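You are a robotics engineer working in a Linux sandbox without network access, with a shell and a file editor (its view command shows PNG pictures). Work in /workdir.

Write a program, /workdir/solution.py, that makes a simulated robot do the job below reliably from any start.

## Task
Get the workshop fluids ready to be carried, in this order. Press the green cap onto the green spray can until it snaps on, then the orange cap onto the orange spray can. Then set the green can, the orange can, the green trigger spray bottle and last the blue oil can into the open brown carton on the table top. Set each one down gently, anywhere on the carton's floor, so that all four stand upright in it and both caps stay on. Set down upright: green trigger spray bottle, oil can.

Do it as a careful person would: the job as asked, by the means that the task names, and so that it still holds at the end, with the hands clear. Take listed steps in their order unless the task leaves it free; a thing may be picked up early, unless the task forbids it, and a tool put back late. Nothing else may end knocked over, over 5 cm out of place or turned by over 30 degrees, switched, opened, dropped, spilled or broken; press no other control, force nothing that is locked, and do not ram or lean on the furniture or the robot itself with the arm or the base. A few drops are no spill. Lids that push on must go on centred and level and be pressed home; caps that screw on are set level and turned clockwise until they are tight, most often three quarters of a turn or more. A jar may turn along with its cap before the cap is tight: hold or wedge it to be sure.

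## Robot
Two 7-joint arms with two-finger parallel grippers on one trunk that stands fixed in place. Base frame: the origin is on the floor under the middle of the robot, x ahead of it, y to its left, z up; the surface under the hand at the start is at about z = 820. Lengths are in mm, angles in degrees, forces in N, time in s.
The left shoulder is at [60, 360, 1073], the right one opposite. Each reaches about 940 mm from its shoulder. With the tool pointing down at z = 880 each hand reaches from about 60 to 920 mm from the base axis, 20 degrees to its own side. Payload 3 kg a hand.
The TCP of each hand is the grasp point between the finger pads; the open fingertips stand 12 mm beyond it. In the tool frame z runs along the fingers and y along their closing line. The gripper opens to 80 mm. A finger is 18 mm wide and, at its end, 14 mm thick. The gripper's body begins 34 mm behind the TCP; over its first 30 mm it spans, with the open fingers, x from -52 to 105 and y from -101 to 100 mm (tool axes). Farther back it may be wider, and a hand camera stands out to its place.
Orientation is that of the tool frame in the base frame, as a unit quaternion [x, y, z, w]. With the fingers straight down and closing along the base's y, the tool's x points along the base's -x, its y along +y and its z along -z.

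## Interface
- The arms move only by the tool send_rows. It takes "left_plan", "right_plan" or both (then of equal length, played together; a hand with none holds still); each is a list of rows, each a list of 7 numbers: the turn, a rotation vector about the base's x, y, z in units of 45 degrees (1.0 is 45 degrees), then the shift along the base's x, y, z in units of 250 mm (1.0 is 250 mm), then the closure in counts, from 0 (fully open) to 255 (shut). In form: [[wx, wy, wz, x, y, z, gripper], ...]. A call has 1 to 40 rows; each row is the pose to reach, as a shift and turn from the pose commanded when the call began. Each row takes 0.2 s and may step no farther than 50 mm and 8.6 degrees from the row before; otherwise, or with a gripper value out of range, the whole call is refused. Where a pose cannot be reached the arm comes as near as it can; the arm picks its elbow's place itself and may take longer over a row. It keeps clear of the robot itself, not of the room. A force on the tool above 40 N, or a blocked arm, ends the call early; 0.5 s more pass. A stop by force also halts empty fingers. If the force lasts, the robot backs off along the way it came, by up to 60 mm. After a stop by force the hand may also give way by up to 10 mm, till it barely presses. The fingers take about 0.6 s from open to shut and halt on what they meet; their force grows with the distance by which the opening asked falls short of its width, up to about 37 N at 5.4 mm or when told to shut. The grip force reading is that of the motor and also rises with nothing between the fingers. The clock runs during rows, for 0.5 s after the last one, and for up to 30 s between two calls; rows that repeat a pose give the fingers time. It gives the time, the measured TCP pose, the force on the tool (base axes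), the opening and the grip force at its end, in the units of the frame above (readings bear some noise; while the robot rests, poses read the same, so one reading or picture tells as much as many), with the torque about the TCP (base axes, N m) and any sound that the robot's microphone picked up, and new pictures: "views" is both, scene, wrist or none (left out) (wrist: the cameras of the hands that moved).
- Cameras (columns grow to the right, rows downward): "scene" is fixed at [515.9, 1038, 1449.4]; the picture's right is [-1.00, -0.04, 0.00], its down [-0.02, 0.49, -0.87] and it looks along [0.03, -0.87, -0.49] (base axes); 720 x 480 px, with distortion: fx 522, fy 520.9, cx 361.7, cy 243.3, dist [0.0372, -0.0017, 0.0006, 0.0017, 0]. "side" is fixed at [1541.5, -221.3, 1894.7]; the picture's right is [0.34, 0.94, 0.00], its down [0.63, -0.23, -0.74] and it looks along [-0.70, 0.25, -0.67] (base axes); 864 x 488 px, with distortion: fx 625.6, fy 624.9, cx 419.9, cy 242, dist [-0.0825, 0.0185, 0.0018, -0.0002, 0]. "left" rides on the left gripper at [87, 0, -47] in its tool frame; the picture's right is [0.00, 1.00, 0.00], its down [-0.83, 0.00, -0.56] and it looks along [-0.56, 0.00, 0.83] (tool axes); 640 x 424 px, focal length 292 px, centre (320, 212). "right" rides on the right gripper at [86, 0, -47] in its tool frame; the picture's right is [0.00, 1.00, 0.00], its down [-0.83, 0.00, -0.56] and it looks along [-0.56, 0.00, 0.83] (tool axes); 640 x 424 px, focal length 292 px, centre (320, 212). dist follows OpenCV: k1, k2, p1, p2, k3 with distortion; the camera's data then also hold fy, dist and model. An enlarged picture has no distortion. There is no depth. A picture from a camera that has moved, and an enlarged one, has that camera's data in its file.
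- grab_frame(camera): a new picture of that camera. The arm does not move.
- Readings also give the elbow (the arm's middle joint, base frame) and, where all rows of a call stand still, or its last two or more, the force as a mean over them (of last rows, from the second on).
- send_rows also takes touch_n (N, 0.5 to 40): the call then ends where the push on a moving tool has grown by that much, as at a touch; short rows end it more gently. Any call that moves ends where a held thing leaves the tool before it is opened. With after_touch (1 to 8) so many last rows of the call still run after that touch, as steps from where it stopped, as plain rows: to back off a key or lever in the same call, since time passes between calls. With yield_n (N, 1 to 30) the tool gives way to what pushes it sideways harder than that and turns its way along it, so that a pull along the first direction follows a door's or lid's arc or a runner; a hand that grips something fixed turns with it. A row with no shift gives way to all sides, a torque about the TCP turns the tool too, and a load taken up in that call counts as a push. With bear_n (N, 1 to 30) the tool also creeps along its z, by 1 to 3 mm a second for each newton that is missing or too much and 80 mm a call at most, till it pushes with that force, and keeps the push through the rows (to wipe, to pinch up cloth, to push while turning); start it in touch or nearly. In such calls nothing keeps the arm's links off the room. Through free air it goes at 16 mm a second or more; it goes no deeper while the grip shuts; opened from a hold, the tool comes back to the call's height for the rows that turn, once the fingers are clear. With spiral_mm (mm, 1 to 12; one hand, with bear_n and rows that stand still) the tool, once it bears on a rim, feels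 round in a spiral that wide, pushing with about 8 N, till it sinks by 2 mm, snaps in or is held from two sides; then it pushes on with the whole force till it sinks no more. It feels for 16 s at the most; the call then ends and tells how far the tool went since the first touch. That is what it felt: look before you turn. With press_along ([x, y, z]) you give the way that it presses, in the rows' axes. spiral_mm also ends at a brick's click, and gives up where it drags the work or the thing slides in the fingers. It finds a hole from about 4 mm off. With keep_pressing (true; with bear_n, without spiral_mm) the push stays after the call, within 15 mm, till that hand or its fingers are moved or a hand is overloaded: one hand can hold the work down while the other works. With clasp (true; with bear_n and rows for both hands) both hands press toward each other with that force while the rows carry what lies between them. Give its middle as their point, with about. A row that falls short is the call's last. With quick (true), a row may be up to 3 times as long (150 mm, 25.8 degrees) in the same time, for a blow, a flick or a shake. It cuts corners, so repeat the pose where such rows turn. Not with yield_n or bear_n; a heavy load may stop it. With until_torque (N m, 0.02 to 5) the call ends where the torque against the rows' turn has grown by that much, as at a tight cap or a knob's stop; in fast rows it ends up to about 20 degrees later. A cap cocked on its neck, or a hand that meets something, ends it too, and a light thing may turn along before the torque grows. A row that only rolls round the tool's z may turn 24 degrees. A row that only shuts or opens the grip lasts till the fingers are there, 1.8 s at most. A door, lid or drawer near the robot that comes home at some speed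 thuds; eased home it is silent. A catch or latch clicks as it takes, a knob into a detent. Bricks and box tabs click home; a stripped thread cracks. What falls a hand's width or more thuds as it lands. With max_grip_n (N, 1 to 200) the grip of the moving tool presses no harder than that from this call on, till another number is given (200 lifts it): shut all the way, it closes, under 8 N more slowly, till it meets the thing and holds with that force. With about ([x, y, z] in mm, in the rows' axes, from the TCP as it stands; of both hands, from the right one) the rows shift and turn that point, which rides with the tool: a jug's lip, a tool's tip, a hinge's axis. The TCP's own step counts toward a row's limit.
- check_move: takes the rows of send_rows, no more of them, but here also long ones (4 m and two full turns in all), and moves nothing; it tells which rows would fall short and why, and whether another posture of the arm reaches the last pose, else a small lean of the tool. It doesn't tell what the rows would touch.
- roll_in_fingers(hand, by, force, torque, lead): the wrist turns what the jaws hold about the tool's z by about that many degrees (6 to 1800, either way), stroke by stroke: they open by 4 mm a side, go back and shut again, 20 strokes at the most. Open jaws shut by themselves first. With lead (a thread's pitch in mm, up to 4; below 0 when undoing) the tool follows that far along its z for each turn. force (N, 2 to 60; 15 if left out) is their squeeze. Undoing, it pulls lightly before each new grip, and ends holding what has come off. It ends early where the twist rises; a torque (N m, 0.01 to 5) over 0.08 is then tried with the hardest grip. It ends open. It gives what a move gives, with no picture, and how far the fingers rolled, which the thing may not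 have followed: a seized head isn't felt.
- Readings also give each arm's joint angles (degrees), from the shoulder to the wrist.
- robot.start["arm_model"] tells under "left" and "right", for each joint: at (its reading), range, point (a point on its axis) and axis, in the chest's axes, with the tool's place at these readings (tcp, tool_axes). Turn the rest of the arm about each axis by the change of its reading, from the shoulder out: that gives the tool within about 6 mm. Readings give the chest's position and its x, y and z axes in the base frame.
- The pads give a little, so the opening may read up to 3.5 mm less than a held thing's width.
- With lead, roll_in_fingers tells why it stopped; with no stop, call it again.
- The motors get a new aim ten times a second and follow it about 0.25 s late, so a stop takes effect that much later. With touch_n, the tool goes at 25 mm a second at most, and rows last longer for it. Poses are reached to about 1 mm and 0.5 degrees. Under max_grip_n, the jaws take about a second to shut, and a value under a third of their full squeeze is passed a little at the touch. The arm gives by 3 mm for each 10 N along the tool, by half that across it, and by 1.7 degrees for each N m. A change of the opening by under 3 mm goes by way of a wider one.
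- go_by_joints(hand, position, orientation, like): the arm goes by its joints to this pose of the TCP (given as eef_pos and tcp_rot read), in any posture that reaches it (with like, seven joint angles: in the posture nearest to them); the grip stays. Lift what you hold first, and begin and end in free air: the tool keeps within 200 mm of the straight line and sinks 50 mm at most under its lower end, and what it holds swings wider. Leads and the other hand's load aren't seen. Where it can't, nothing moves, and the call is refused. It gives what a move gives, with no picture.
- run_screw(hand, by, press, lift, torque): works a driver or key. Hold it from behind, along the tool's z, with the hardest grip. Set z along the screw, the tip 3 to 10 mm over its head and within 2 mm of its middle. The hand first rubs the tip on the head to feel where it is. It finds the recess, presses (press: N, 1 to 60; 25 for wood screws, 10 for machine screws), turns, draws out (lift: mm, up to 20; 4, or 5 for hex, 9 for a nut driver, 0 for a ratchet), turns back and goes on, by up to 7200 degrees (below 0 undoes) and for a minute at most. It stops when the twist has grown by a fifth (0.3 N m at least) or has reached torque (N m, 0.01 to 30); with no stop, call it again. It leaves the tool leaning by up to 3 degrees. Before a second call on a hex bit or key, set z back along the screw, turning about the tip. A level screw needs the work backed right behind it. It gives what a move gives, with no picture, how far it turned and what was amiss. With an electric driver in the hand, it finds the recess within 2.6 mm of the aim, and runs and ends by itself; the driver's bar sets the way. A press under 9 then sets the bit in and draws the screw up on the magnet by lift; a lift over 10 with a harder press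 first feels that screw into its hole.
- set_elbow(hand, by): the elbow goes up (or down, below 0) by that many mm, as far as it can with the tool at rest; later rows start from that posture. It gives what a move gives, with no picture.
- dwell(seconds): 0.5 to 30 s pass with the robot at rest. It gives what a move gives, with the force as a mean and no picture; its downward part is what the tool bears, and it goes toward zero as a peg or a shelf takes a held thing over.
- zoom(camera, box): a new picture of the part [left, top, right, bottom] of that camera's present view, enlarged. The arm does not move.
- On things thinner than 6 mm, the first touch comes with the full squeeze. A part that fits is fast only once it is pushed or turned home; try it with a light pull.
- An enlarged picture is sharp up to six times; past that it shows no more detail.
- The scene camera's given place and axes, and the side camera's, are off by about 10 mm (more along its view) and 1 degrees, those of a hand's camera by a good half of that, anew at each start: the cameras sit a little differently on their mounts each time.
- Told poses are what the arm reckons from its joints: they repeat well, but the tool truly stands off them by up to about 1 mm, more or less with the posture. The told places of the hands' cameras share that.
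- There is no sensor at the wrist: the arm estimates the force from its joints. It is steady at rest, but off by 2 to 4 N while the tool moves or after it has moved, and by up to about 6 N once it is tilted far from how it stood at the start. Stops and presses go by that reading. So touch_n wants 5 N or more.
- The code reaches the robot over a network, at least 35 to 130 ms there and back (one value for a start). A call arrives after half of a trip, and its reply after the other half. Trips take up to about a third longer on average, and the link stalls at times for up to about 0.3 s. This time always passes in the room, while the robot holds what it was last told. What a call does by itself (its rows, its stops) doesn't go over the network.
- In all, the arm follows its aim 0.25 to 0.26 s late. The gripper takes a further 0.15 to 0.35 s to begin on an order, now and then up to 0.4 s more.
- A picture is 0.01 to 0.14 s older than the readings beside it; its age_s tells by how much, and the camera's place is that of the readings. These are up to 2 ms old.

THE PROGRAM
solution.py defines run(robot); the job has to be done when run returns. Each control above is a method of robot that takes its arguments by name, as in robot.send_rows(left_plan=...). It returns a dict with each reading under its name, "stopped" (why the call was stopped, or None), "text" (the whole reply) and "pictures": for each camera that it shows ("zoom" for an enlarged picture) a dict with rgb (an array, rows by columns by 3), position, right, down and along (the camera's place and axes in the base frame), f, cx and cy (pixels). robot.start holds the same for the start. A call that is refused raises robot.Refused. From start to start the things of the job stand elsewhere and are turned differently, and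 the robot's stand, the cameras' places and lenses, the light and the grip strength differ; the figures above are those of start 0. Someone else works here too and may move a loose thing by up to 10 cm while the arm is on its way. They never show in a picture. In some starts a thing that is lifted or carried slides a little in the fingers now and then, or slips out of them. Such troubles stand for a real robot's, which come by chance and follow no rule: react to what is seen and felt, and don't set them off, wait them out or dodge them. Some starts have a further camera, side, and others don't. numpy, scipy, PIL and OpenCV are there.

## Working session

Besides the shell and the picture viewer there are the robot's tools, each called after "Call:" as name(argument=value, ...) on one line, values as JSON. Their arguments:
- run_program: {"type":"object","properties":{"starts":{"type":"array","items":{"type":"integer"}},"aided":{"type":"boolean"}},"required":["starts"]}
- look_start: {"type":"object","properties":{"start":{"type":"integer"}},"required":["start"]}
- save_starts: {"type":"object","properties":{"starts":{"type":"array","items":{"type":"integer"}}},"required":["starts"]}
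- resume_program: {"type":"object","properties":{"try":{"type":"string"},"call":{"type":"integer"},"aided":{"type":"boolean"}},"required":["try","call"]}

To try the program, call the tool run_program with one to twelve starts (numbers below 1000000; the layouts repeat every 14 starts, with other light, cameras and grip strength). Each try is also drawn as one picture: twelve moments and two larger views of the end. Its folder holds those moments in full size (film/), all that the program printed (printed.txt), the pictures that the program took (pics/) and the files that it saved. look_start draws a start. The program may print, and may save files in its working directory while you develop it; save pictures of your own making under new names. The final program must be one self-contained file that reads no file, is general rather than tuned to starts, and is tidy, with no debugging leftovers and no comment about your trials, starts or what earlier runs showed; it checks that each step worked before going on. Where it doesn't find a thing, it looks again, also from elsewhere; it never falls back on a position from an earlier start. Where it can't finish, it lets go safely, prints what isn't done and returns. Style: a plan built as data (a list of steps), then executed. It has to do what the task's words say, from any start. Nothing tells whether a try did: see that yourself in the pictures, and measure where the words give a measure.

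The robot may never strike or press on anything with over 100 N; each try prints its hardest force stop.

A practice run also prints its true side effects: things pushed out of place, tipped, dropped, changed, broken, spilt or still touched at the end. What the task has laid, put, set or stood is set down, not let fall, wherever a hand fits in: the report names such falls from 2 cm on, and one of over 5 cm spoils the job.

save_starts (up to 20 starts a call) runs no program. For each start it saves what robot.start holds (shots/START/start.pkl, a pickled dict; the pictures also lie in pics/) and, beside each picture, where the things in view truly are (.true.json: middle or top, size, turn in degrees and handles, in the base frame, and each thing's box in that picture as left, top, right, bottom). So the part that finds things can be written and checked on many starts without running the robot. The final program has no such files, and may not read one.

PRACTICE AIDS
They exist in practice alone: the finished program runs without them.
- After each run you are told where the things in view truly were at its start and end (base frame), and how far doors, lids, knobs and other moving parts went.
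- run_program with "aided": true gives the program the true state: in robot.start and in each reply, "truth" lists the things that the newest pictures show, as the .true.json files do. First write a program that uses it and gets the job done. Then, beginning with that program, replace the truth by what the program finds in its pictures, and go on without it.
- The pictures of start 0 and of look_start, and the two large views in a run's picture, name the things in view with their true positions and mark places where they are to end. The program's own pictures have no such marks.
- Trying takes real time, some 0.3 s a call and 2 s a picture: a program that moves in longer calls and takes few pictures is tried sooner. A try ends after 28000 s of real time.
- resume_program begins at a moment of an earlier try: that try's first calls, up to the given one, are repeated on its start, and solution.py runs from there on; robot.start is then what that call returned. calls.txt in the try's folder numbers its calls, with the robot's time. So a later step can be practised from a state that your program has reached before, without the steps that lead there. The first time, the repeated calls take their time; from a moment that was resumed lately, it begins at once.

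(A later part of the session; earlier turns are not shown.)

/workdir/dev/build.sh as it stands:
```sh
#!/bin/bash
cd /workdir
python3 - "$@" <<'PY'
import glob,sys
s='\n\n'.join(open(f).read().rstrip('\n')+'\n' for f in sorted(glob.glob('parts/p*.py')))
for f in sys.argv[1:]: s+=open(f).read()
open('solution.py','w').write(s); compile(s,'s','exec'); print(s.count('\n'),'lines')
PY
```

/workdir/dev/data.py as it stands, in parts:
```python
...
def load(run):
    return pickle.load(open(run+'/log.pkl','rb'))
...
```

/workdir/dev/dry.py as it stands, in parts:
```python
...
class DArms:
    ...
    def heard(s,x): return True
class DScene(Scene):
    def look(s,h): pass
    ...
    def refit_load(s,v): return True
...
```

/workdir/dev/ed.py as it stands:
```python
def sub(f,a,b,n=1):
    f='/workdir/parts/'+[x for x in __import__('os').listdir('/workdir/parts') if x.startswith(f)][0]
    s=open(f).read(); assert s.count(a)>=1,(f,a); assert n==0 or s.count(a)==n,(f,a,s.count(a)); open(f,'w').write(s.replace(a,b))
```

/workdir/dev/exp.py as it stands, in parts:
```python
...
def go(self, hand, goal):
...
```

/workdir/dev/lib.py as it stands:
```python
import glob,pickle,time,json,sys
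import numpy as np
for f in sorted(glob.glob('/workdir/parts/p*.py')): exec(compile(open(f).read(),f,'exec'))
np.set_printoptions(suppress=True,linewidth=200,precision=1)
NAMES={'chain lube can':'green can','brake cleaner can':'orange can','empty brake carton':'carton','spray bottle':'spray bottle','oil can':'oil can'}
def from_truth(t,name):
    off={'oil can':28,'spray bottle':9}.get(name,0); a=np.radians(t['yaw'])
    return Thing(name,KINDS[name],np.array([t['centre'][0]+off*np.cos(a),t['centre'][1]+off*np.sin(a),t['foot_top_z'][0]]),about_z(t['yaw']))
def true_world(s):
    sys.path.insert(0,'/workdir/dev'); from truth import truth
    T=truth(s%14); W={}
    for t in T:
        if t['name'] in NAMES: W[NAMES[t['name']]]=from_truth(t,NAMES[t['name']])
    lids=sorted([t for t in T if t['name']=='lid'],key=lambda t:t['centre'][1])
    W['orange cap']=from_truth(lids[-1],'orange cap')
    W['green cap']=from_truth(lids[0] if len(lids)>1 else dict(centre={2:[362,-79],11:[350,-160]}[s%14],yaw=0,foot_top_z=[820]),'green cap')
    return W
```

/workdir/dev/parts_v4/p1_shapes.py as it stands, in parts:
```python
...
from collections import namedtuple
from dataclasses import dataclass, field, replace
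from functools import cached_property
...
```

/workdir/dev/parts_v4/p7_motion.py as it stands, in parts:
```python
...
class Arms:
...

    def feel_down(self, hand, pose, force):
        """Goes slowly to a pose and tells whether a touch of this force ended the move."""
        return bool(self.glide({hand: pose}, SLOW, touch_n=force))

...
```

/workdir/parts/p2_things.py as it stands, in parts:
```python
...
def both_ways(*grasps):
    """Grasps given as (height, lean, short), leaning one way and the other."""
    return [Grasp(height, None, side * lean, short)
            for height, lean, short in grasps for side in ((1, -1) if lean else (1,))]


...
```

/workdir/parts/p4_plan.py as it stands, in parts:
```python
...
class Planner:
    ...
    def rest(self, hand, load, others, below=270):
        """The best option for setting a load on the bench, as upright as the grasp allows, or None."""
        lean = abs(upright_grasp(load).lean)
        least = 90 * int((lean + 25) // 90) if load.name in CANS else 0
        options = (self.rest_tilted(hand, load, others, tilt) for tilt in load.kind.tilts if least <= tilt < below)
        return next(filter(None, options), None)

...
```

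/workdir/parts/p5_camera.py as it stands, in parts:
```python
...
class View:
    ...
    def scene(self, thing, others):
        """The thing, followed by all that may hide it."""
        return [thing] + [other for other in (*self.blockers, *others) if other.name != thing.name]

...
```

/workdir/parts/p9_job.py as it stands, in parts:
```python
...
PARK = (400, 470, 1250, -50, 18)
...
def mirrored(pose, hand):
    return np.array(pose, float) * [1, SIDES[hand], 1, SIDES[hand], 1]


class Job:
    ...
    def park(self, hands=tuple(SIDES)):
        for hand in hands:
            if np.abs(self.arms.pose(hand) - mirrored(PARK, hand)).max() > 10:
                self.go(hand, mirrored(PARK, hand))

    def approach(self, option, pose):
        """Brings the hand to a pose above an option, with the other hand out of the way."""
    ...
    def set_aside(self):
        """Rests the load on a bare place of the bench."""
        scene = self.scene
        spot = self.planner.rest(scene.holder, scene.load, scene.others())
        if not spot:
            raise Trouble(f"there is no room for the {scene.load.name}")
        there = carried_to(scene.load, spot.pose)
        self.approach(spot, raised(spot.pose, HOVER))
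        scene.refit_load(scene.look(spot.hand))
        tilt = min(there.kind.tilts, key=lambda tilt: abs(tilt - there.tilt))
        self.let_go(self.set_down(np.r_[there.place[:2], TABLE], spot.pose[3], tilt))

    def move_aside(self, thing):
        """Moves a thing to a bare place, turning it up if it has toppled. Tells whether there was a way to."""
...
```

```bash
cd /workdir; cat parts/p5_camera.py parts/p6_find.py
```

```text
# ---------------------------------------------------------------- pictures

CHANNEL_GAINS = np.float32([1.0, 1.4, 0.9])
NUDGE = 125.0    # how far someone else may move a thing


def finger_model(opening, tool):
    """The two fingers and their links, a little too large."""
    parts = []
    for side in (1, -1):
        tip = [(x, y, z) for x in (-11, 11) for y in (-3, 16) for z in (-18, 13)]
        link = [(x, y, z) for x in (-12, 13) for y, z in ((0, -2), (18, 4), (0, -50), (48, -50))]
        parts += [Part("robot", np.add(points, (0, opening / 2, 0)) * (1, side, 1)) for points in (tip, link)]
    return Thing("fingers", Kind(parts, hand_solids(opening)[-2:]), *tool)


def arm_model(arm, pose, elbow):
    """A whole arm, as it stands in the way of the other hand's camera."""
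    hand = [pose[:3] + (box[:3] + box[3:6] * CORNERS) @ tool_axes(pose).T for box in hand_solids(OPEN)]
    links = [(np.reshape(balls, (-1, 1, 3)) + 80 * BALL).reshape(-1, 3)
             for balls in ([*arm.posture(pose)[0], elbow], [elbow, arm.shoulder])]
    return Thing("arm", Kind([Part("robot", points) for points in hand + links], [drum(1, 0, 1)]), 0 * UP, np.eye(3))


def sample(image, pixels):
    pixels = np.float32(pixels)
    return cv2.remap(image, pixels[..., 0], pixels[..., 1], cv2.INTER_LINEAR, borderMode=cv2.BORDER_REPLICATE)


@dataclass
class Camera:
    """How a hand's camera is turned and shifted against its told place, and the tint that the bench has in it."""
    mount: np.ndarray = field(default_factory=lambda: np.zeros(6))
    bench: np.ndarray = field(default_factory=lambda: np.zeros(2))


class View:
    """One picture of a hand's camera. The blockers are the robot's own parts and what it holds."""

    def __init__(self, picture, camera, blockers):
        self.camera, self.blockers, self.rgb = camera, blockers, picture["rgb"]
        self.size = np.array(self.rgb.shape[1::-1])
        self.focal, self.middle = picture["f"], np.array([picture["cx"], picture["cy"]])
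        axes = Rotation.from_matrix(np.transpose([picture["right"], picture["down"], picture["along"]]))
        self.told = np.array(picture["position"]), axes.as_matrix()
        self.remount(camera.mount)

    def remount(self, mount):
        place, axes = self.told
        self.eye = place + axes @ mount[3:6]
        self.axes = axes @ Rotation.from_rotvec(mount[:3], degrees=True).as_matrix()

    @cached_property
    def shades(self):
        """The logarithms of the brightness, of red over green and of blue over green."""
        red, green, blue = cv2.split(cv2.GaussianBlur(np.float32(self.rgb), (0, 0), 0.8))
        return cv2.merge([np.log((red + green + blue) / 3 + 25),
                          np.log((red + 6) / (green + 6)), np.log((blue + 6) / (green + 6))])

    @cached_property
    def hues(self):
        """For each of the hues, how surely each pixel has it."""
        red, blue = cv2.split(self.shades[..., 1:] - np.float32(self.camera.bench))
        warmth, redness = 0.55 * red - 0.83 * blue, 0.83 * red + 0.55 * blue
        glare, bleach = ramp(np.float32(self.rgb[..., 0]), 180, 235), ramp(np.float32(self.rgb[..., 1]), 220, 250)
        return {"green": ramp(redness, -0.15, -0.33) * ramp(red, -0.08, -0.22),
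                "orange": ramp(red + 0.21 * glare, 0.27, 0.38) * ramp(blue, 0.2, 0.05),
                "blue": ramp(blue, 0.50, 0.66) * ramp(red, 0, -0.1),
                "yellow": ramp(blue - 0.4 * bleach, -0.45, -0.7) * ramp(np.abs(red - 0.05 + 0.2 * bleach), 0.33, 0.22),
                "grey": ramp(warmth, -0.12, -0.24) * ramp(np.abs(redness), 0.2, 0.1),
                "wood": ramp(np.hypot(red, blue), 0.22, 0.14)}

    def depth(self, points):
        return (points - self.eye) @ self.axes[:, 2]

    def project(self, points):
        local = (points - self.eye) @ self.axes
        return self.middle + self.focal * local[..., :2] / np.maximum(local[..., 2:], 1)

    def rays(self, pixels):
        flat = (pixels - self.middle) / self.focal
        return unit(np.concatenate([flat, np.ones_like(flat[..., :1])], -1)) @ self.axes.T

    def on_level(self, pixels, height):
        rays = self.rays(pixels)
        return self.eye + rays * (height - self.eye[2]) / rays[..., 2:]

    def shows(self, pixels, margin=2):
        return ((pixels > margin) & (pixels < self.size - 1 - margin)).all(-1)

    def first_hits(self, pixels, things):
        """For each pixel, the number of the part that it shows (-1 for none) and that part's distance."""
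        rays = self.rays(pixels)
        depths = np.array([part.depths(thing.to_local(self.eye), rays @ thing.axes)
                           for thing in things for part in thing.kind.parts])
        nearest = depths.min(0)
        return np.where(np.isfinite(nearest), depths.argmin(0), -1), nearest

    def scene(self, thing, others):
        """The thing, followed by all that may hide it."""
        return [thing] + [other for other in (*self.blockers, *others) if other.name != thing.name]

    @cached_property
    def uncovered(self):
        """An image that is 0 where a blocker is seen, and 1 elsewhere."""
        image = np.ones(self.rgb.shape[:2], np.float32)
        for points in (blocker.to_base(part.points) for blocker in self.blockers for part in blocker.kind.parts):
            pixels = np.int32(self.project(points[self.depth(points) > 15]))
            if len(pixels) > 2:
                cv2.fillConvexPoly(image, cv2.convexHull(pixels), 0)
        return image

    def level(self, image, corner, cell, size):
        """The image laid on a level grid with this corner, and where on that grid it can be trusted."""
        x, y, z = corner - self.eye
        lens = np.array([[self.focal, 0, self.middle[0]], [0, self.focal, self.middle[1]], [0, 0, 1]])
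        matrix = lens @ self.axes.T @ [[cell, 0, x], [0, cell, y], [0, 0, z]]
        image, uncovered = (cv2.warpPerspective(source, matrix, size, flags=cv2.INTER_LINEAR | cv2.WARP_INVERSE_MAP)
                            for source in (image, self.uncovered))
        x, y = np.float32(x + cell * np.arange(size[0])), np.float32(y + cell * np.arange(size[1]))[:, None]
        ahead = x * self.axes[0, 2] + y * self.axes[1, 2] + z * self.axes[2, 2] > 0
        return image, (uncovered > 0.99) & ahead & (np.hypot(x, y) < -1.8 * z)


class Bench:
    """Level slices over the bench that tell what some views together see at each place."""
    CELL, MARGIN = 5.0, 48
    XS, YS = np.arange(150, 1080, CELL), np.arange(-780, 780, CELL)

    def __init__(self, views):
        self.views, self.slices = views, {}

    @classmethod
    def lay(cls, view, image, height, fine):
        return view.level(image, np.array([cls.XS[0], cls.YS[0], height]), cls.CELL / fine,
                          (fine * len(cls.XS), fine * len(cls.YS)))

    def slice(self, channel, height):
        """The share of the views that see a hue there or, for "edges", the direction in which they see edges."""
        if (channel, height) not in self.slices:
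            total, count = 0, 0.7
            for view in self.views:
                if channel == "edges":
                    image, seen = self.lay(view, view.shades * CHANNEL_GAINS, height, 3)
                    dx, dy = cv2.Sobel(image, -1, 1, 0), cv2.Sobel(image, -1, 0, 1)
                    xx, xy, yy = (cv2.transform(a * b, np.ones((1, 3))) for a, b in ((dx, dx), (dx, dy), (dy, dy)))
                    grain = cv2.GaussianBlur(cv2.merge([part / (xx + yy + 0.3) for part in (xx - yy, 2 * xy)]), (0, 0), 1.3)
                    value, seen = grain[::3, ::3] @ np.complex64([1, 1j]), seen[::3, ::3]
                else:
                    value, seen = self.lay(view, view.hues[channel], height, 1)
                total, count = total + seen * value, count + np.float32(seen)
            self.slices[channel, height] = np.pad(total / count, self.MARGIN)
        return self.slices[channel, height]

    def bare_places(self, things):
        """Places on the bench with nothing around them but its wood and these things."""
        bare = np.uint8(self.slice("wood", TABLE)[self.MARGIN:-self.MARGIN, self.MARGIN:-self.MARGIN] > 0.45)
        for thing in things:
            for cell in (thing.to_base(thing.kind.cloud)[:, :2] - [self.XS[0], self.YS[0]]) / self.CELL:
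                cv2.circle(bare, np.int32(cell.round()).tolist(), 4, 1, -1)
        bare = np.pad(cv2.medianBlur(bare, 3)[1:-1, 1:-1], 1)
        room = cv2.distanceTransform(bare, cv2.DIST_L2, 5)[::10, ::10] * self.CELL
        return [np.array([self.XS[10 * j], self.YS[10 * i], TABLE]) for i, j in np.argwhere(room > 75)]

    def scores(self, thing):
        """How well the thing's marks agree with the views for each shift of it along the bench."""
        total = np.zeros((len(self.YS), len(self.XS)), np.float32)
        for channel, point, weight, tangent in thing.kind.marks:
            x, y, z = thing.to_base(point)
            layer = 12
            if channel == "edges":
                layer, weight = 2, -weight * complex(*(thing.axes @ tangent)[:2]).conjugate() ** 2
            if z > TABLE and abs(weight) > 1e-6:
                image = self.slice(channel, TABLE + layer * ((z - TABLE) // layer + 0.5))
                i, j = self.MARGIN + round(y / self.CELL), self.MARGIN + round(x / self.CELL)
                total += (weight * image[i:i + len(self.YS), j:j + len(self.XS)]).real
        return total

    def guesses(self, postures, count, apart=8, near=None):
        """The likeliest places, some cells apart, for a thing that is given in several postures at the origin."""
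        scores = np.array([self.scores(posture) for posture in postures])
        if near is not None:
            scores[:, np.hypot(self.XS - near[0], self.YS[:, None] - near[1]) > NUDGE] = -np.inf
        found = []
        for _ in range(count):
            k, i, j = np.unravel_index(scores.argmax(), scores.shape)
            found.append(replace(postures[k], place=postures[k].place + [self.XS[j], self.YS[i], 0]))
            alike = [np.trace(posture.axes.T @ postures[k].axes) > 2.7 for posture in postures]
            scores[alike, max(i - apart, 0):i + apart + 1, max(j - apart, 0):j + apart + 1] = -np.inf
        return found


def bench_matches(views, reach):
    """Pixels of two views that show the same spot of the bench's pattern, for each pair of views."""
    half, fine = 13, 3
    border, maps, matches = half + reach + 1, [], []
    for view in views:
        image, seen = Bench.lay(view, view.shades[..., 0], TABLE, fine)
        pattern = np.tanh((cv2.GaussianBlur(image, (0, 0), 0.7) - cv2.GaussianBlur(image, (0, 0), 4.5)) / 0.04)
        seen = cv2.erode(np.uint8(seen), np.ones((2 * half + 9,) * 2))
        maps.append((pattern, np.pad(seen[border:-border, border:-border], border)))
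    for (i, (first, seen)), (j, (second, seen_too)) in itertools.combinations(enumerate(maps), 2):
        corners = cv2.goodFeaturesToTrack(first, 300, 0.003, 15, mask=seen & seen_too, blockSize=13)
        pairs = []
        for x, y in [] if corners is None else np.int32(corners[:, 0]):
            patch, area = (image[y - r:y + r + 1, x - r:x + r + 1] for image, r in ((first, half), (second, half + reach)))
            likeness = cv2.matchTemplate(area, patch, cv2.TM_CCOEFF_NORMED)
            _, best, _, (u, v) = cv2.minMaxLoc(likeness)
            if best > 0.7 and 0 < min(u, v) and max(u, v) < 2 * reach:
                near = likeness[v - 1:v + 2, u - 1:u + 2]
                mixed = (near[0, 2] + near[2, 0] - near[0, 0] - near[2, 2]) / 4
                bend = [[2 * best - near[1, 0] - near[1, 2], mixed], [mixed, 2 * best - near[0, 1] - near[2, 1]]]
                if np.linalg.eigvalsh(bend)[0] > 0.02:
                    peak = np.linalg.solve(bend, [near[1, 2] - near[1, 0], near[2, 1] - near[0, 1]]) / 2
                    pairs.append([(x, y, 0), (x + u - reach + peak[0], y + v - reach + peak[1], 0)])
        if pairs:
            spots = np.array(pairs) * Bench.CELL / fine + [Bench.XS[0], Bench.YS[0], TABLE]
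            matches.append((views[i], views[i].project(spots[:, 0]), views[j], views[j].project(spots[:, 1])))
    return matches


def calibrate(camera, views):
    """Finds the bench's tint in this camera, and the mount with which its views agree on the bench's pattern."""
    tints = np.concatenate([view.shades[::6, ::6, 1:].reshape(-1, 2) for view in views])
    warmth = tints[:, 0] - tints[:, 1]
    camera.bench = np.median(tints[warmth >= np.quantile(warmth, 0.75)], 0)
    for _ in range(12):
        camera.bench = tints[np.argsort(np.linalg.norm(tints - camera.bench, axis=1))[:len(tints) // 5]].mean(0)

    def misses(mount, matches):
        for view in views:
            view.remount(mount)
        errors = [0.3 * mount / [1, 1, 1, 10, 10, 10]]
        for first, pixels, second, other_pixels in matches:
            a, b = first.on_level(pixels, TABLE), second.on_level(other_pixels, TABLE)
            parallax = unit((a - first.eye) / (TABLE - first.eye[2]) - (b - second.eye) / (TABLE - second.eye[2]))
            errors += [dot(a - b, parallax), np.cross(a - b, parallax)[:, 2]]
        return np.concatenate(errors)

    for reach, scales in ((15, (5, 2, 1)), (4, (0.7, 0.4))):
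        matches = bench_matches(views, reach)
        for scale in scales:
            camera.mount = least_squares(misses, camera.mount, loss="cauchy", f_scale=scale,
                                         x_scale=[0.1, 0.1, 0.1, 1, 1, 1], args=(matches,)).x
        for view in views:
            view.remount(camera.mount)
# ---------------------------------------------------------------- finding things

# The merit is the share of the model's outline that lies on edges, less where its colours are wrong.
# The size counts the points of the outline that the views show.
Fit = namedtuple("Fit", "thing merit size")

FAINT_EDGE = 0.03


def silhouette(view, part, thing):
    """Points along the part's outline as the view sees it, and the outward normals in the picture."""
    corners = thing.to_base(part.points)
    depth = view.depth(corners)
    pixels = view.project(corners)
    if depth.min() < 10 or (pixels.max(0) < 0).any() or (pixels.min(0) > view.size).any():
        return np.empty((0, 3)), np.empty((0, 2))
    first = cv2.convexHull(np.float32(pixels), returnPoints=False)[:, 0]
    second = np.roll(first, -1)
    sides = pixels[second] - pixels[first]
    ends = np.r_[0, np.cumsum(np.linalg.norm(sides, axis=1))]
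    spacing = max(3.5, min(part.radius, 60) / 12 * view.focal / depth.mean())
    along = np.arange(spacing / 2, ends[-1], spacing)
    k = np.searchsorted(ends, along) - 1
    share = (along - ends[k]) / (ends[k + 1] - ends[k])
    near, far = (1 - share) / depth[first[k]], share / depth[second[k]]
    points = corners[first[k]] + (far / (near + far))[:, None] * (corners[second[k]] - corners[first[k]])
    return points, unit(sides[k])[:, ::-1] * [1, -1]


class Edges:
    """The visible outline of a thing's model in some views, and the edges that the pictures show across it."""

    def __init__(self, thing, views, others, reach):
        self.thing = thing
        self.offsets = np.arange(-reach, reach + 0.1, 0.5)
        found = [self.trace(view, others) for view in views]
        self.motion, self.pixel, self.strength = (np.concatenate(column) for column in zip(*found))

    def trace(self, view, others):
        thing, parts = self.thing, self.thing.kind.parts
        outlines = [silhouette(view, part, thing) for part in parts]
        points, normals = (np.concatenate(column) for column in zip(*outlines))
        owner = np.repeat(np.arange(len(parts)), [len(outline[0]) for outline in outlines])
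        pixels = view.project(points)
        keep = view.shows(pixels, 4)
        if keep.any():
            scene = view.scene(thing, others)
            colours = np.array([part.colour for one in scene for part in one.kind.parts] + [""])
            probes = pixels + np.array([-0.6, 1.5, 4])[:, None, None] * normals
            hits, distance = (column.reshape(3, -1) for column in view.first_hits(probes.reshape(-1, 2), scene))
            keep &= (hits[0] == owner) & ((colours[hits[1]] != colours[owner]) | (colours[owner] == "brown"))
            keep &= ((hits[1:] < len(parts)) | (distance[1:] > distance[0])).all(0)
        if not keep.any():
            return np.empty((0, 6)), np.empty(0), np.empty((0, len(self.offsets)))
        points, normals, owner, pixels = points[keep], normals[keep], owner[keep], pixels[keep]

        pixel = view.depth(points) / view.focal
        slant = dot(normals, pixels - view.middle) / view.focal
        across = np.c_[normals, -slant] @ view.axes.T
        motion = np.c_[across, np.cross(points - thing.middle, across) * np.pi / 180]

        line = pixels[:, None] + (self.offsets / pixel[:, None])[..., None] * normals[:, None]
        step = np.maximum(1, 0.4 / pixel)[:, None, None] * normals[:, None]
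        side = step[..., ::-1] * [1, -1]
        patch = {(i, j): sample(view.shades, line + i * step + 1.5 * j * side) * CHANNEL_GAINS
                 for i in (-1, 1) for j in (-1, 1)}
        over = ((patch[1, 1] + patch[1, -1] - patch[-1, 1] - patch[-1, -1]) ** 2).sum(-1) / 4
        beside = ((patch[1, 1] - patch[1, -1] + patch[-1, 1] - patch[-1, -1]) ** 2).sum(-1) / 4
        padded = np.pad(over, ((0, 0), (1, 1)), constant_values=np.inf)
        strength = over / (over + 2 * beside + (2 * FAINT_EDGE) ** 2)
        strength *= (over >= padded[:, :-2]) & (over > padded[:, 2:]) & view.shows(line)
        for hue in set(VIVID) & set(colours[owner]):
            rows = colours[owner] == hue
            within, without = (sample(view.hues[hue], line[rows] + k * step[rows]) for k in (-2.5, 2.5))
            strength[rows] *= 0.15 + 0.85 * ramp(within - without, 0, 0.6)
        return motion, pixel, strength

    def blur(self, slack):
        return np.hypot(slack, 0.6 * self.pixel)[:, None]

    def weights(self, step, slack):
        misses = self.offsets - (self.motion @ step)[:, None]
        return self.strength * np.exp(-0.5 * (misses / self.blur(slack)) ** 2)

    def support(self, step):
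        """The share of the outline that lies on edges once the thing has made this step."""
        return float(self.weights(step, 1.2).max(1).mean())

    def best_step(self, steps):
        """Of many steps, the one that lays most of the outline on edges."""
        near = np.maximum.reduce([np.roll(np.pad(self.strength, ((0, 0), (6, 6))), k, 1) * np.exp(-k * k / 24)
                                  for k in range(-5, 6)])
        rows = np.arange(len(near))[::len(near) // 700 + 1]
        cells = np.int32((np.float32(self.motion[rows] @ steps.T) - self.offsets[0]) * 2 + 6.5)
        return steps[near[rows[:, None], np.clip(cells, 0, near.shape[1] - 1)].sum(0).argmax()]

    def settle(self, step, freedom, slacks):
        """Draws the outline to the nearest edges by a mixture of the steps in `freedom`."""
        motion = self.motion @ freedom.T
        for slack in slacks:
            weights = self.weights(step, slack)
            total = weights.sum(1) + 1e-9
            trust = 0.1 * total / (total + 0.15) / self.blur(slack)[:, 0] ** 2
            step = np.linalg.solve(motion.T * trust @ motion + np.eye(len(freedom)),
                                   motion.T @ (trust * (weights @ self.offsets) / total)) @ freedom
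        return step


def hues_seen(thing, views, others):
    """For each colour of the model and each hue, how surely the pixels that show that colour have that hue."""
    corners = thing.to_base(np.concatenate([part.points for part in thing.kind.parts]))
    colours, values = [], []
    for view in views:
        pixels = np.clip(view.project(corners), 0, view.size - 1)
        pixels = np.linspace(pixels.min(0), pixels.max(0), 18)
        pixels = np.stack(np.meshgrid(*pixels.T), -1).reshape(-1, 2)
        hits = view.first_hits(pixels, view.scene(thing, others))[0]
        own = (hits >= 0) & (hits < len(thing.kind.parts))
        colours += [thing.kind.parts[k].colour for k in hits[own]]
        values.append([view.hues[hue][tuple(np.int32(pixels[own].round()).T[::-1])] for hue in HUES])
    values = np.concatenate(values, 1)
    return {colour: dict(zip(HUES, values[:, np.array(colours) == colour])) for colour in set(colours)}


def label_of(can, views, others):
    """The name of a bare can by the colour of its label, or None if that is not clear."""
    label = hues_seen(can, views, others).get("label")
    lead = label["green"].mean() - label["orange"].mean() if label else 0
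    return None if abs(lead) < 0.012 else "green can" if lead > 0 else "orange can"


def fit(thing, views, others, freedom):
    """Moves a thing till its outline lies on the edges, by up to each of the steps (shift, turn) in `freedom`."""
    freedom = np.array(freedom, float)
    arms = thing.to_base(thing.kind.cloud) - thing.middle
    reaches = [np.linalg.norm(step[:3] + np.cross(np.radians(step[3:]), arms), axis=1).max() for step in freedom]
    shares = [np.linspace(-1, 1, 2 * min(int(reach / 2), 6) + 1) if reach > 2 else [0] for reach in reaches[:3]]
    steps = np.array(list(itertools.product(*shares))) @ freedom[:3]
    for span in (round(max(reaches)) + 4, 7, 5):
        edges = Edges(thing, views, others, span)
        if len(edges.pixel) < 12:
            return Fit(thing, 0.0, 0)
        step = edges.settle(edges.best_step(steps), freedom, (2, 1.5, 1.5, 1, 1, 0.7, 0.7))
        thing, steps = thing.moved(step), np.zeros((1, 6))
    vivid = [hues[colour] for colour, hues in hues_seen(thing, views, others).items() if colour in VIVID]
    coloured = ramp(np.concatenate(vivid).mean(), 0, 0.55) if vivid else 1
    return Fit(thing, edges.support(step) * coloured, len(edges.pixel))


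def fit_resting(thing, views, others, reach):
    """Fits a thing that may have slid and turned on its support by about `reach`."""
    spin = np.degrees(reach / np.linalg.norm((thing.to_base(thing.kind.cloud) - thing.middle)[:, :2], axis=1).max())
    return fit(thing, views, others, np.diag([reach, reach, 0, 0, 0, spin])[[0, 1] if thing.is_round else [0, 1, 5]])


def fit_held(thing, view, others, tool):
    """Fits a thing that may have slid between the fingers, or swung about their closing line."""
    closing = tool[1][:, 1]
    down, ahead, across = (np.r_[shift, 0, 0, 0] for shift in (14 * UP, 6 * np.cross(closing, UP), 2 * closing))

    def swung(start, angle):
        middle = tool[0] + Rotation.from_rotvec(angle * closing, degrees=True).apply(start.middle - tool[0])
        swing = np.r_[np.cross(np.radians(9) * closing, middle - tool[0]), 9 * closing]
        result = fit(start.moved(np.r_[middle - start.middle, angle * closing]), [view], others, [down, ahead, swing, across])
        return result._replace(merit=result.merit - 0.08)

    def best(fits):
        return max(fits, key=lambda result: result.merit * ramp(result.size, 0, 40))

    starts = (thing, thing.moved(-1.5 * down))
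    result = best([fit(start, [view], others, [down, ahead, across]) for start in starts])
    if result.merit < 0.5:
        result = best([result] + [swung(start, angle) for start in starts for angle in range(-36, 37, 12)])
    return result


def turned_right(cap, views, others):
    """The cap with its closed end up if its upper end is lit, and with its hollow up if that end is dark."""
    foot, contrasts = cap.middle - CAP_HEIGHT / 2 * UP, []
    top, wall = (foot + np.concatenate([ring(*size) for size in sizes])
                 for sizes in (((45, 8), (45, 16), (45, 22)), ((15, 32.5), (25, 32.3), (33, 32.1))))
    for view in views:
        shades = []
        for points in (top, wall[dot(unit((wall - foot) * [1, 1, 0]), unit(view.eye - wall)) > 0.25]):
            pixels = view.project(points)
            seen = (view.first_hits(pixels, view.scene(cap, others))[0] == 0) & view.shows(pixels)
            if seen.sum() > 10:
                shades.append(np.median(sample(view.shades, pixels[None, seen])[..., 0]))
        if len(shades) == 2:
            contrasts.append(shades[0] - shades[1])
    if contrasts and (np.median(contrasts) > 0.08) != (cap.tilt < 90):
        return cap.moved([0, 0, 0, 0, 180, 0])
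    return cap


def postures(name, kind, upright):
    """The ways in which a thing may rest on the bench at the origin: upright, or else toppled."""
    turns = np.arange(0, 180, 2.5) if name == "carton" else np.arange(0, 360, 12)
    rolls = (0,) if kind.round else (90, -90)
    tilts = [np.eye(3)] if upright else [about_y(tilt) @ about_z(roll) for tilt in kind.tilts[1:] for roll in rolls]
    corners, found = np.concatenate([part.points for part in kind.parts]), []
    for tilt in tilts:
        lowest = (corners @ tilt[2]).min()
        for turn in [0] if kind.round and abs(tilt[2, 2]) > 0.99 else turns:
            thing = Thing(name, kind, (TABLE - lowest) * UP, about_z(turn) @ tilt)
            found.append(replace(thing, place=thing.place - thing.middle * [1, 1, 0]))
    return found


def overlap(thing, others):
    """How deep the thing's model reaches into the others, leaving out what sits on top of it."""
    points = thing.to_base(thing.kind.cloud)
    return max([-solid_distance(other.kind.solids, other.to_local(points)).min()
                for other in others if abs(other.bottom - thing.bottom) < 100], default=0)
```

```bash
cd /workdir; cat dev/spy.py dev/exp.py dev/t47.py dev/t27.py dev/ed.py; ls runs | tail -20
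```

```text
# ---- development logger
_Job, _print = Job, print
def run(robot):
    import pickle, traceback, time
    trace, log, true = [], [], {}
    state = dict(last=robot.start)
    NAMES={'chain lube can':'green can','brake cleaner can':'orange can','empty brake carton':'carton','spray bottle':'spray bottle','oil can':'oil can','lid':'lid'}
    def note(r):
        lids=[]
        for t in r.get('truth') or []:
            n=NAMES.get(t['name'])
            if n=='lid': lids.append(t)
            elif n: true[n]=t
        if lids: true['lids']=lids
    def say(*a):
        line=' '.join(map(str,a)); trace.append('## '+line)
        if not line.startswith('done'): _print(round(state['last']['clock']), line[:150])
    globals()['print']=say
    job=Job(robot); send=job.arms.send; look=job.scene.look
    def spy(rows,**o):
        r=send(rows,**o); l=state['last']=job.arms.reading; note(l); h=list(rows)[0]
        extra=[x for x in l['text'].split('\n') if not x.startswith(('left_','right_','clock','chest','left joints','right joints','stopped'))]
        trace.append(f"{l['clock']} {h[0]} {job.arms.pose(h).round(1).tolist()} F{l[h+'_contact_force']} w{l[h+'_grip_width']} {(r or '')[16:110]} {[e for e in extra if 'so far' not in e] or ''}")
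        return r
    job.arms.send=spy
    grab=robot.grab_frame
    class R:
        def grab_frame(s,**k):
            r=grab(**k); note(r); state['pic']=r['pictures'][k['camera']]; return r
    job.scene.robot=R()
    def pack(t): return (t.name,t.kind is CAPPED.get(t.name),t.place,t.axes)
    def spy_look(h):
        v=look(h); sc=job.scene
        log.append(dict(cam=h,pic=state['pic'],true=dict(true),things=[pack(t) for t in sc.things.values()],held=sc.load and pack(sc.held()),snapped=set(sc.snapped),
                        tag=traceback.extract_stack()[-2].name if traceback.extract_stack()[-2].name!='<listcomp>' else traceback.extract_stack()[-3].name,last={k:x for k,x in job.arms.reading.items() if k not in('pictures','arm_model')}))
        trace.append(f'look {len(log)-1} {h} {log[-1]["tag"]}'); return v
    job.scene.look=spy_look
    locate=job.scene.locate
    def spy_locate(views,*a):
        m=locate(views,*a); trace.append(f'locate {len(views.views)} missing {m} '+' '.join(f'{n}{t.place.round().astype(int).tolist()}y{t.yaw:.0f}t{t.tilt:.0f}' for n,t in job.scene.things.items())); return m
    job.scene.locate=spy_locate
    try: job.execute(PLAN)
    except Exception as e:
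        _print('CRASH',traceback.format_exc()[-400:]); trace.append(traceback.format_exc())
    pickle.dump(dict(log=log,cams={h:(c.mount,c.bench) for h,c in job.scene.cameras.items()},start={k:x for k,x in robot.start.items() if k!='pictures'}),open('log.pkl','wb')); open('trace.txt','w').write('\n'.join(trace))


import os
EXP = eval(open('/workdir/dev/exps.txt').read()).get(int(os.getcwd().split('start')[-1]), [])
_execute, _go, _survey, _take = Job.execute, Job.go, Job.survey, Job.take
def go(self, hand, goal):
    load = self.scene.load if hand == self.scene.holder else None
    for e in EXP:
        if e[0] == 'drop' and load and load.name == e[1]:
            EXP.remove(e)
            start = self.arms.pose(hand)
            poses = sampled([start] + self.planner.route(hand, start, goal, load, obstacles(self.scene.others())), 30, 7)[1:]
            n = max(int(len(poses) * e[2]), 1)
            if n > 6: self.arms.send({hand: self.arms.rows(hand, poses[:n - 4])}); poses, n = poses[n - 4:], 4
            rows = self.arms.rows(hand, poses[:n + 3])
            for r in rows[n - 1:]: r[6] = 0
            print('exp: drop', load.name, poses[n - 1].round())
            self.arms.send({hand: rows}); self.arms.grip(hand, SHUT); self.arms.grip(hand, SHUT)
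    _go(self, hand, goal)
def topple(job, name, steps):
    for grasps, tilt in steps:
        sc = job.scene; t = sc.things[name]; pts = obstacles(sc.others(name)); best = None
        for hand in SIDES:
          for grasp in (grasps if isinstance(grasps, list) else [grasps]):
            for pick in job.planner.reaches(hand, grasp, grip_poses(t, grasp), pts, CARRY)[:1]:
                load = t.seen_from(pick.pose[:3], tool_axes(pick.pose))
                for b in job.planner.bare_places:
                    if np.linalg.norm((pts - b)[:, :2], axis=1).min() < 130: continue
                    for o in job.planner.reaches(hand, grasp, np.array([pose_over(load, b, y, tilt) for y in YAW_STEPS]), pts, HOVER)[:1]:
                        th = carried_to(load, o.pose); c = pick.cost + o.cost + np.linalg.norm(th.middle - t.middle) / 200
                        if min(np.linalg.norm(th.middle[:2] - q[:2]) for q in job.planner.bare_places) > 40: continue
                        if tilt == 90 and len(steps) > 1 and not any(job.planner.reaches(h, steps[1][0], grip_poses(th, steps[1][0]), pts, CARRY) for h in SIDES): continue
                        if not best or c < best[0]: best = c, pick, o, b
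        if not best: print('exp: cannot topple'); return
        _, pick, o, b = best
        job.take(t, pick); job.approach(o, raised(o.pose, HOVER)); job.let_go(job.set_down(b, o.pose[3], tilt)); print('exp: toppled', name, tilt, b)
    raise Trouble('exp')
def take(self, planned, pick):
    for e in list(EXP):
        if e[0] == 'before' and e[1] == planned.name:
            EXP.remove(e)
            if e[2] == 'lay': topple(self, e[1], [(e[3], 95 if 'bottle' in e[1] else 90)])
            if e[2] == 'flip': topple(self, e[1], [(Grasp(31, None, 32), 90), (Grasp(14, None, -148), 180)])
            if e[2] == 'shift':
                t = self.scene.things[e[3]]; d = np.array([*e[4], 0.])
                self.scene.things[e[3]] = replace(t, place=t.place + d); print('exp: shift', e[3])
                return self.work()
    _take(self, planned, pick)
_clear = Planner.clearing_picks
def clear(self, thing, others):
    o = _clear(self, thing, others)
    for e in list(EXP):
        if e[0] == 'prefer' and e[1] == thing.name and any(map(e[2], o)):
            EXP.remove(e); o = list(filter(e[2], o))
    if o: print('exp: clearing', thing.name, o[0].hand, tuple(o[0].grasp))
    return o
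Job.go, Job.take, Planner.clearing_picks = go, take, clear
import pickle,sys,numpy as np
for run in sys.argv[1:]:
    D=pickle.load(open(f'/workdir/runs/{run}/log.pkl','rb')); print(run,D['start']['arm_model']['left']['range'])
    for k,l in enumerate(D['log']):
        r=l['last']
        if l['cam']=='left' and (l['tag']!='survey' or abs(r['left_eef_pos'][0]-680)<5): print(k,l['tag'],np.int32(r['left_eef_pos']),np.int32(r['left_joint angles']),np.int32(r['left_elbow']))
exec(open('/workdir/dev/dry.py').read())
rng=np.random.default_rng(int(sys.argv[1])); t0=time.time(); n=bad=0
while time.time()-t0<float(sys.argv[2]):
    lay=int(rng.integers(14)); W,st,bare=bench(lay); xmin=min(t.place[0] for t in W.values())
    for name in rng.permutation(list(W)):
        for _ in range(30):
            a=W[name]; t=replace(a,place=a.place+np.r_[rng.uniform(-1,1,2)*(25 if name=='carton' else 55),0],axes=about_z(a.yaw+(rng.uniform(-10,10) if name=='carton' else rng.uniform(0,360))))
            if t.place[0]>xmin-15 and all(gap(t,o)>20 and not(o.name=='carton' and in_carton(t.place,o)) for o in W.values() if o.name!=name): W[name]=t; break
    J,out=go_dry(W,st,bare); n+=1; fail=any('not done' in o for o in out); bad+=fail
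    if out:
        print(n,lay,'FAIL' if fail else 'ok',[o[9:60] for o in out if 'not done' not in o][:3],J.moves,flush=True)
        if fail: pickle.dump((lay,[(t.name,t.place,t.axes) for t in W.values()]),open(f'/workdir/dev/cache/fail_{sys.argv[1]}_{n}.pkl','wb'))
print(n,'runs',bad,'failed')
def sub(f,a,b,n=1):
    f='/workdir/parts/'+[x for x in __import__('os').listdir('/workdir/parts') if x.startswith(f)][0]
    s=open(f).read(); assert s.count(a)>=1,(f,a); assert n==0 or s.count(a)==n,(f,a,s.count(a)); open(f,'w').write(s.replace(a,b))
024_start62
024_start71
024_start72
024_start83
024_start84
024_start94
025_start1000
025_start1001
025_start1002
025_start1003
025_start1004
025_start1005
025_start1006
026_start1001
026_start1002
026_start1003
026_start1004
026_start1005
026_start1008
026_start1010
```

```bash
cd /workdir/dev; export OPENBLAS_NUM_THREADS=1; python3 - <<'E'
import pickle,numpy as np
for run in ['026_start1008','023_start90']:
    D=pickle.load(open(f'/workdir/runs/{run}/log.pkl','rb')); print(run,D['start']['arm_model']['left']['range'],D['start']['left_joint angles'],D['start']['right_joint angles'])
    for k,l in enumerate(D['log']):
        r=l['last']
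        if l['cam']=='left' and (abs(r['left_eef_pos'][0]-400)<5 or abs(r['left_eef_pos'][0]-680)<5): print(k,l['tag'],np.int32(r['left_eef_pos']),np.int32(r['left_joint angles']),np.int32(r['left_elbow']),'|',np.int32(r['right_joint angles']),np.int32(r['right_elbow']))
E
cat ../runs/026_start1008/printed.txt; cat dry.py
```

```text
026_start1008 [[-164.0, 164.0], [-99.0, 99.0], [-164.0, 164.0], [6.0, 174.0], [-164.0, 164.0], [-33.0, 179.0], [-209.0, 119.0]] [3.7, -10.2, -2.1, 116.0, -0.3, 74.2, 1.8] [13.4, 2.1, 5.0, 97.8, -0.2, 80.1, 18.5]
10 survey [ 679  300 1219] [  11    8   -5   87    0   80 -159] [ 186  342 1373] | [  11    8   -5   87   -1   79 -159] [ 186 -343 1373]
18 survey [ 399  470 1250] [ -7 -40 -13 131   8  81 -69] [ -86  360 1363] | [ -5 -40 -14 131   7  81 -68] [ -87 -365 1364]
28 survey [ 680  299 1220] [   0    8    5   86   -2   80 -158] [ 188  349 1373] | [   1    8    4   86   -2   79 -158] [ 188 -349 1373]
34 survey [ 400  470 1249] [-20 -39  -4 130  14  83 -75] [ -69  318 1370] | [  0 -42 -18 131   3  81 -64] [ -96 -387 1358]
44 survey [ 680  299 1220] [ -11    8   19   87   -5   79 -156] [ 187  358 1373] | [   6    8    0   86   -2   80 -158] [ 188 -345 1372]
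50 survey [ 400  469 1249] [-34 -39   5 130  20  86 -81] [ -47  276 1370] | [ -2 -41 -17 131   5  81 -66] [ -93 -378 1361]
60 survey [ 679  300 1220] [ -28   10   38   87   -8   80 -154] [ 189  372 1372] | [   4    8    1   87   -2   79 -158] [ 188 -346 1372]
71 survey [ 399  470 1250] [ -84  -51   32  127   42  103 -105] [  85  151 1324] | [-18 -39  -6 130  13  83 -74] [ -73 -325 1368]
81 survey [ 680  300 1219] [-115  -20  108   86   18   82 -170] [ 187  272 1360] | [  -9    9   17   86   -4   80 -156] [ 190 -356 1372]
91 pack [ 399  470 1249] [ -76  -48   29  128   39   99 -101] [  54  167 1337] | [26 42 -2 63 -6 40 13] [ 308 -242 1251]
108 survey [ 400  470 1249] [-60 -42  21 129  32  93 -93] [   7  208 1357] | [  0 -41 -18 131   4  81 -65] [ -93 -383 1360]
118 survey [ 680  300 1219] [ -54   22   74   85  -24   84 -144] [ 207  429 1356] | [   5    8    0   87   -1   79 -158] [ 187 -347 1372]
023_start90 [[-164.0, 164.0], [-99.0, 99.0], [-164.0, 164.0], [6.0, 174.0], [-164.0, 164.0], [-33.0, 179.0], [-209.0, 119.0]] [4.1, -3.0, 6.6, 108.3, 0.4, 74.8, 10.6] [9.2, -11.9, 7.4, 104.8, 1.5, 87.1, 16.5]
10 survey [ 680  299 1219] [   8    8   -2   86   -1   80 -159] [ 187  345 1373] | [   9    8   -3   86   -1   79 -158] [ 187 -343 1372]
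17 take [398 260 933] [-25 -11  32 151  31  62  29] [  82  320 1396] | [ -2 -41 -17 131   5  81 -66] [ -93 -377 1361]
18 take [399 261 847] [-24   4  33 152  28  45  29] [ 162  358 1383] | [ -2 -41 -17 131   5  81 -66] [ -93 -377 1361]
25 pack [ 400  470 1250] [-21 -39  -4 131  14  83 -75] [ -69  315 1369] | [12 15 12 96 -3 69 -3] [ 211 -307 1356]
42 survey [ 399  470 1250] [-17 -39  -6 131  12  83 -74] [ -75  328 1368] | [  0 -42 -18 131   4  81 -65] [ -95 -386 1358]
52 survey [ 680  299 1219] [  -9    9   16   86   -4   80 -157] [ 189  357 1373] | [   6    8    0   86   -1   80 -158] [ 190 -345 1371]
63 exp: toppled green cap 90 [ 550. -280.  820.]
98 exp: toppled green cap 180 [ 550. -280.  820.]
98 trouble: exp
123 exp: clearing green cap right (14, None, -148, 0)
200 exp: clearing green cap right (30, None, -58, 6)
351 trouble: the left hand fell short of its way
354 trouble: the left hand fell short of its way
exec(open('/workdir/dev/lib.py').read())
import builtins
class DArms:
    def __init__(s): s.p={h:mirrored(SURVEY[0][-1],h) for h in SIDES}; s.closure=dict.fromkeys(SIDES,0); s.w=dict.fromkeys(SIDES,80); s.want=0
    def pose(s,h): return s.p[h].copy()
    def frame(s,h): return s.p[h][:3].copy(),tool_axes(s.p[h])
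    def width(s,h): return s.w[h]
    def follow(s,h,w,speed=0): s.p[h]=np.array(w[-1],float)
    def settle(s,h,p): s.p[h]=np.array(p,float)
    def glide(s,g,*a): s.p.update({h:np.array(p,float) for h,p in g.items()})
    def feel_down(s,h,p,f):
        if f==8: s.p[h]=np.array(p,float); return False
        s.p[h]=raised(p,15 if s.job.pressing else 25); return True
    def grip(s,h,c): s.closure[h]=c; s.w[h]=s.want if c else 80; return s.w[h]
    def heard(s,x): return True
class DScene(Scene):
    def look(s,h): pass
    def confirm(s,*a,**k): pass
    def refit_load(s,v): return True
    def release(s): s.holder,s.load=None,None
class Dry(Job):
    def __init__(s,W,st,bare):
        s.planner=Planner(st); s.arms=DArms(); s.arms.job=s; s.scene=DScene(None,s.arms); s.scene.things=dict(W); s.aim=None; s.bare=bare; s.moves=[]; s.pressing=False
    def survey(s):
        s.park(); s.arms.p={h:mirrored(SURVEY[0][-1],h) for h in SIDES}
        pts=obstacles([t for t in s.scene.others() if t.is_upright])
        s.planner.note_bench([b for b in s.bare if not in_carton(b,s.scene.things['carton']) and np.linalg.norm((pts-b)[:,:2],axis=1).min()>80])
    def take(s,t,pick):
        s.arms.want=CAP_HEIGHT if by_its_ends(t.seen_from(pick.pose[:3],tool_axes(pick.pose))) else t.kind.width; s.pressing=t.name in CANS; Job.take(s,t,pick)
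    def set_aside(s): s.pressing=False; s.moves.append(s.scene.load.name); Job.set_aside(s)
def bench(lay):
    import os
    f=f'/workdir/dev/cache/dry{lay}.pkl'
    if not os.path.exists(f):
        exec(open('/workdir/dev/rp.py').read().split("if __name__")[0].replace("exec(open('/workdir/dev/data.py').read())",""),globals())
        run=[r for r in sorted(glob.glob('/workdir/runs/021_*')+glob.glob('/workdir/runs/019_*')) if int(r.split('start')[-1])%14==lay and 'not done' not in open(r+'/trace.txt').read()][0]
        R=Replay(run.split('/')[-1]); n=len(R.L); B=Bench([R.view(k) for k in range(n-12,n)]); D=pickle.load(open(run+'/log.pkl','rb'))
        pickle.dump((B.bare_places([]),R.L[12]['things'],D['start']),open(f,'wb'))
    bare,th,st=pickle.load(open(f,'rb'))
    return {p[0]:Thing(p[0],KINDS[p[0]],p[2],p[3]) for p in th},st,bare
def gap(a,b): return solid_distance(b.kind.solids,b.to_local(a.to_base(a.kind.cloud))).min()
def go_dry(W,st,bare):
    out=[]; globals()['print']=lambda *a:out.append(' '.join(map(str,a))); J=Dry(W,st,bare)
    try: J.execute(PLAN)
    finally: globals()['print']=builtins.print
    return J,[o for o in out if not o.startswith('done')]
```

```bash
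cd /workdir/dev; export OPENBLAS_NUM_THREADS=1; cat t40.py; cat lib.py
```

```text
# Monte-Carlo of toppled landings: python3 t40.py SEED SECS names
exec(open('/workdir/dev/dry.py').read())
import os
def states(lay):
    f=f'/workdir/dev/cache/states{lay}.pkl'
    if not os.path.exists(f):
        W,st,bare=bench(lay); S={}
        class D(Dry):
            def take(s,t,pick):
                S.setdefault(t.name,([(x.name,x.kind is CAPPED.get(x.name),x.place,x.axes) for x in s.scene.things.values()],set(s.scene.snapped),list(s.scene.packed))); Dry.take(s,t,pick)
        globals()['print']=lambda *a:0; D(W,st,bare).execute(PLAN); globals()['print']=builtins.print
        pickle.dump(S,open(f,'wb'))
    return pickle.load(open(f,'rb'))
def case(seed,names):
    rng=np.random.default_rng(seed); lay=int(rng.integers(14)); W0,st,bare=bench(lay); name=names[rng.integers(len(names))]
    th,sn,pk=states(lay)[name]; W={p[0]:Thing(p[0],CAPPED[p[0]] if p[1] else KINDS[p[0]],p[2],p[3]) for p in th}
    goal=W[CANS.get(name,'carton')].place; xmin=min(b[0] for b in bare)-70; B=np.array(bare)
    P=[p for p in postures(name,W[name].kind,False) if name in CANS or p.tilt<120]
    if name in CANS: P=[p for p in P if p.tilt<120] if rng.random()<.6 else [p for p in P if p.tilt>120]
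    while True:
        p=P[rng.integers(len(P))]; at=W[name].place+(goal-W[name].place)*max(0,rng.uniform(-.4,.7))+rng.normal(0,85,3); at[2]=0
        t=replace(p,place=p.place+at)
        if t.middle[0]>xmin and np.linalg.norm(B-t.middle,axis=1).min()<170 and all(gap(t,o)>0 and not(o.name=='carton' and in_carton(t.middle,o)) for o in W.values() if o.name!=name): break
    W[name]=t; return lay,name,W,st,bare,sn,pk
def play(seed,names):
    lay,name,W,st,bare,sn,pk=case(seed,names)
    out=[]; globals()['print']=lambda *a:out.append(' '.join(map(str,a))); J=Dry(W,st,bare); J.scene.snapped=set(sn); J.scene.packed=list(pk)
    class Done(Exception): pass
    work=J.work
    def w():
        if J.scene.things[name].is_upright and not J.strays(): raise Done
        work()
    J.work=w; t0=time.process_time()
    try: J.execute(PLAN); ok=not any('not done' in o for o in out)
    except Done: ok=True
    finally: globals()['print']=builtins.print
    t=W[name]; g=min((gap(t,o),o.name) for o in W.values() if o.name!=name)
    return ok,f"{seed} L{lay} {name} {'ok' if ok else 'FAIL'} {t.middle.round()[:2]} dir{np.degrees(np.arctan2(t.axes[1,2],t.axes[0,2])):.0f} t{t.tilt:.0f} gap{g[0]:.0f} {g[1]} {J.moves} {sorted(set(o[9:45] for o in out if o.startswith('trouble')))} {time.process_time()-t0:.0f}s"
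if __name__=='__main__':
    names=sys.argv[3].split(','); PATIENCE=2; t0=time.time(); n=bad=0
    for seed in (range(int(sys.argv[1]),10**6) if ',' not in sys.argv[1] else map(int,filter(None,sys.argv[1].split(',')))):
        if time.time()-t0>float(sys.argv[2]): break
        ok,line=play(seed,names); n+=1; bad+=not ok; print(line,flush=True)
    print(n,'runs',bad,'failed')
import glob,pickle,time,json,sys
import numpy as np
for f in sorted(glob.glob('/workdir/parts/p*.py')): exec(compile(open(f).read(),f,'exec'))
np.set_printoptions(suppress=True,linewidth=200,precision=1)
NAMES={'chain lube can':'green can','brake cleaner can':'orange can','empty brake carton':'carton','spray bottle':'spray bottle','oil can':'oil can'}
def from_truth(t,name):
    off={'oil can':28,'spray bottle':9}.get(name,0); a=np.radians(t['yaw'])
    return Thing(name,KINDS[name],np.array([t['centre'][0]+off*np.cos(a),t['centre'][1]+off*np.sin(a),t['foot_top_z'][0]]),about_z(t['yaw']))
def true_world(s):
    sys.path.insert(0,'/workdir/dev'); from truth import truth
    T=truth(s%14); W={}
    for t in T:
        if t['name'] in NAMES: W[NAMES[t['name']]]=from_truth(t,NAMES[t['name']])
    lids=sorted([t for t in T if t['name']=='lid'],key=lambda t:t['centre'][1])
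    W['orange cap']=from_truth(lids[-1],'orange cap')
    W['green cap']=from_truth(lids[0] if len(lids)>1 else dict(centre={2:[362,-79],11:[350,-160]}[s%14],yaw=0,foot_top_z=[820]),'green cap')
    return W
```

```bash
cd /workdir/dev; export OPENBLAS_NUM_THREADS=1; 
(timeout 500 python3 t40.py 0 400 'green can,orange can' > o1.txt 2>&1 &) ; sleep 5
python3 - <<'E'
from ed import sub
sub('p2','[(55, 90, 7), (85, 90, 7), (110, 90, 7), (17, 119, 7)]','[(height, 90, 7) for height in (55, 85, 110)]')
E
timeout 500 python3 t40.py 0 400 'green can,orange can' > o2.txt 2>&1; sleep 10; tail -1 o1.txt o2.txt 2>/dev/null || (tail -n1 o1.txt; tail -n1 o2.txt); python3 - <<'E'
a={l.split()[0]:'FAIL' in l for l in open('o1.txt') if ' L' in l}; b={l.split()[0]:'FAIL' in l for l in open('o2.txt') if ' L' in l}
k=set(a)&set(b); print(len(k),sum(a[x] for x in k),sum(b[x] for x in k))
E
```

```text
114 runs 12 failed
147 runs 24 failed
114 12 17
```

```bash
cd /workdir/dev; export OPENBLAS_NUM_THREADS=1; 
python3 - <<'E'
from ed import sub
sub('p2','[(height, 90, 7) for height in (55, 85, 110)]','[(55, 90, 7), (85, 90, 7), (110, 90, 7), (17, 119, 7)]')
sub('p9','''        scene.refit_load(scene.look(spot.hand))
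        tilt = min(there.kind.tilts, key=lambda tilt: abs(tilt - there.tilt))
''','''        tilt = min(there.kind.tilts, key=lambda tilt: abs(tilt - there.tilt))
        if not tilt:
            scene.refit_load(scene.look(spot.hand))
''')
sub('p7','''    def feel_down(self''','''    def unwind(self, hand):
        """Turns back the shoulder's first and third joint if they have crept far apart, with the tool at rest."""
        joints, first = (reading[f"{hand}_joint angles"] for reading in (self.reading, self.robot.start))
        if abs(joints[0] - joints[2]) > 30:
            with suppress(self.robot.Refused):
                self.reading = self.robot.go_by_joints(
                    hand=hand, position=self.reading[f"{hand}_eef_pos"], orientation=self.reading[f"{hand}_tcp_rot"],
                    like=[first[0], joints[1], first[2], *joints[3:]])

    def feel_down(self''')
sub('p1','from dataclasses import','from contextlib import suppress\nfrom dataclasses import')
sub('p9','''                self.go(hand, mirrored(PARK, hand))
''','''                self.go(hand, mirrored(PARK, hand))
                self.arms.unwind(hand)
''')
s=open('dry.py').read().replace("    def heard(s,x)","    def unwind(s,h): pass\n    def heard(s,x)"); open('dry.py','w').write(s)
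E
cat > exps.txt <<'E'
{1001:[('before','green can','lay',both_ways((110,90,7))),('prefer','green can',lambda o:abs(o.grasp.lean)==119)],
 1008:[('before','green cap','flip')],
}
E
./build.sh dev/spy.py dev/exp.py
```

```text
1900 lines
```

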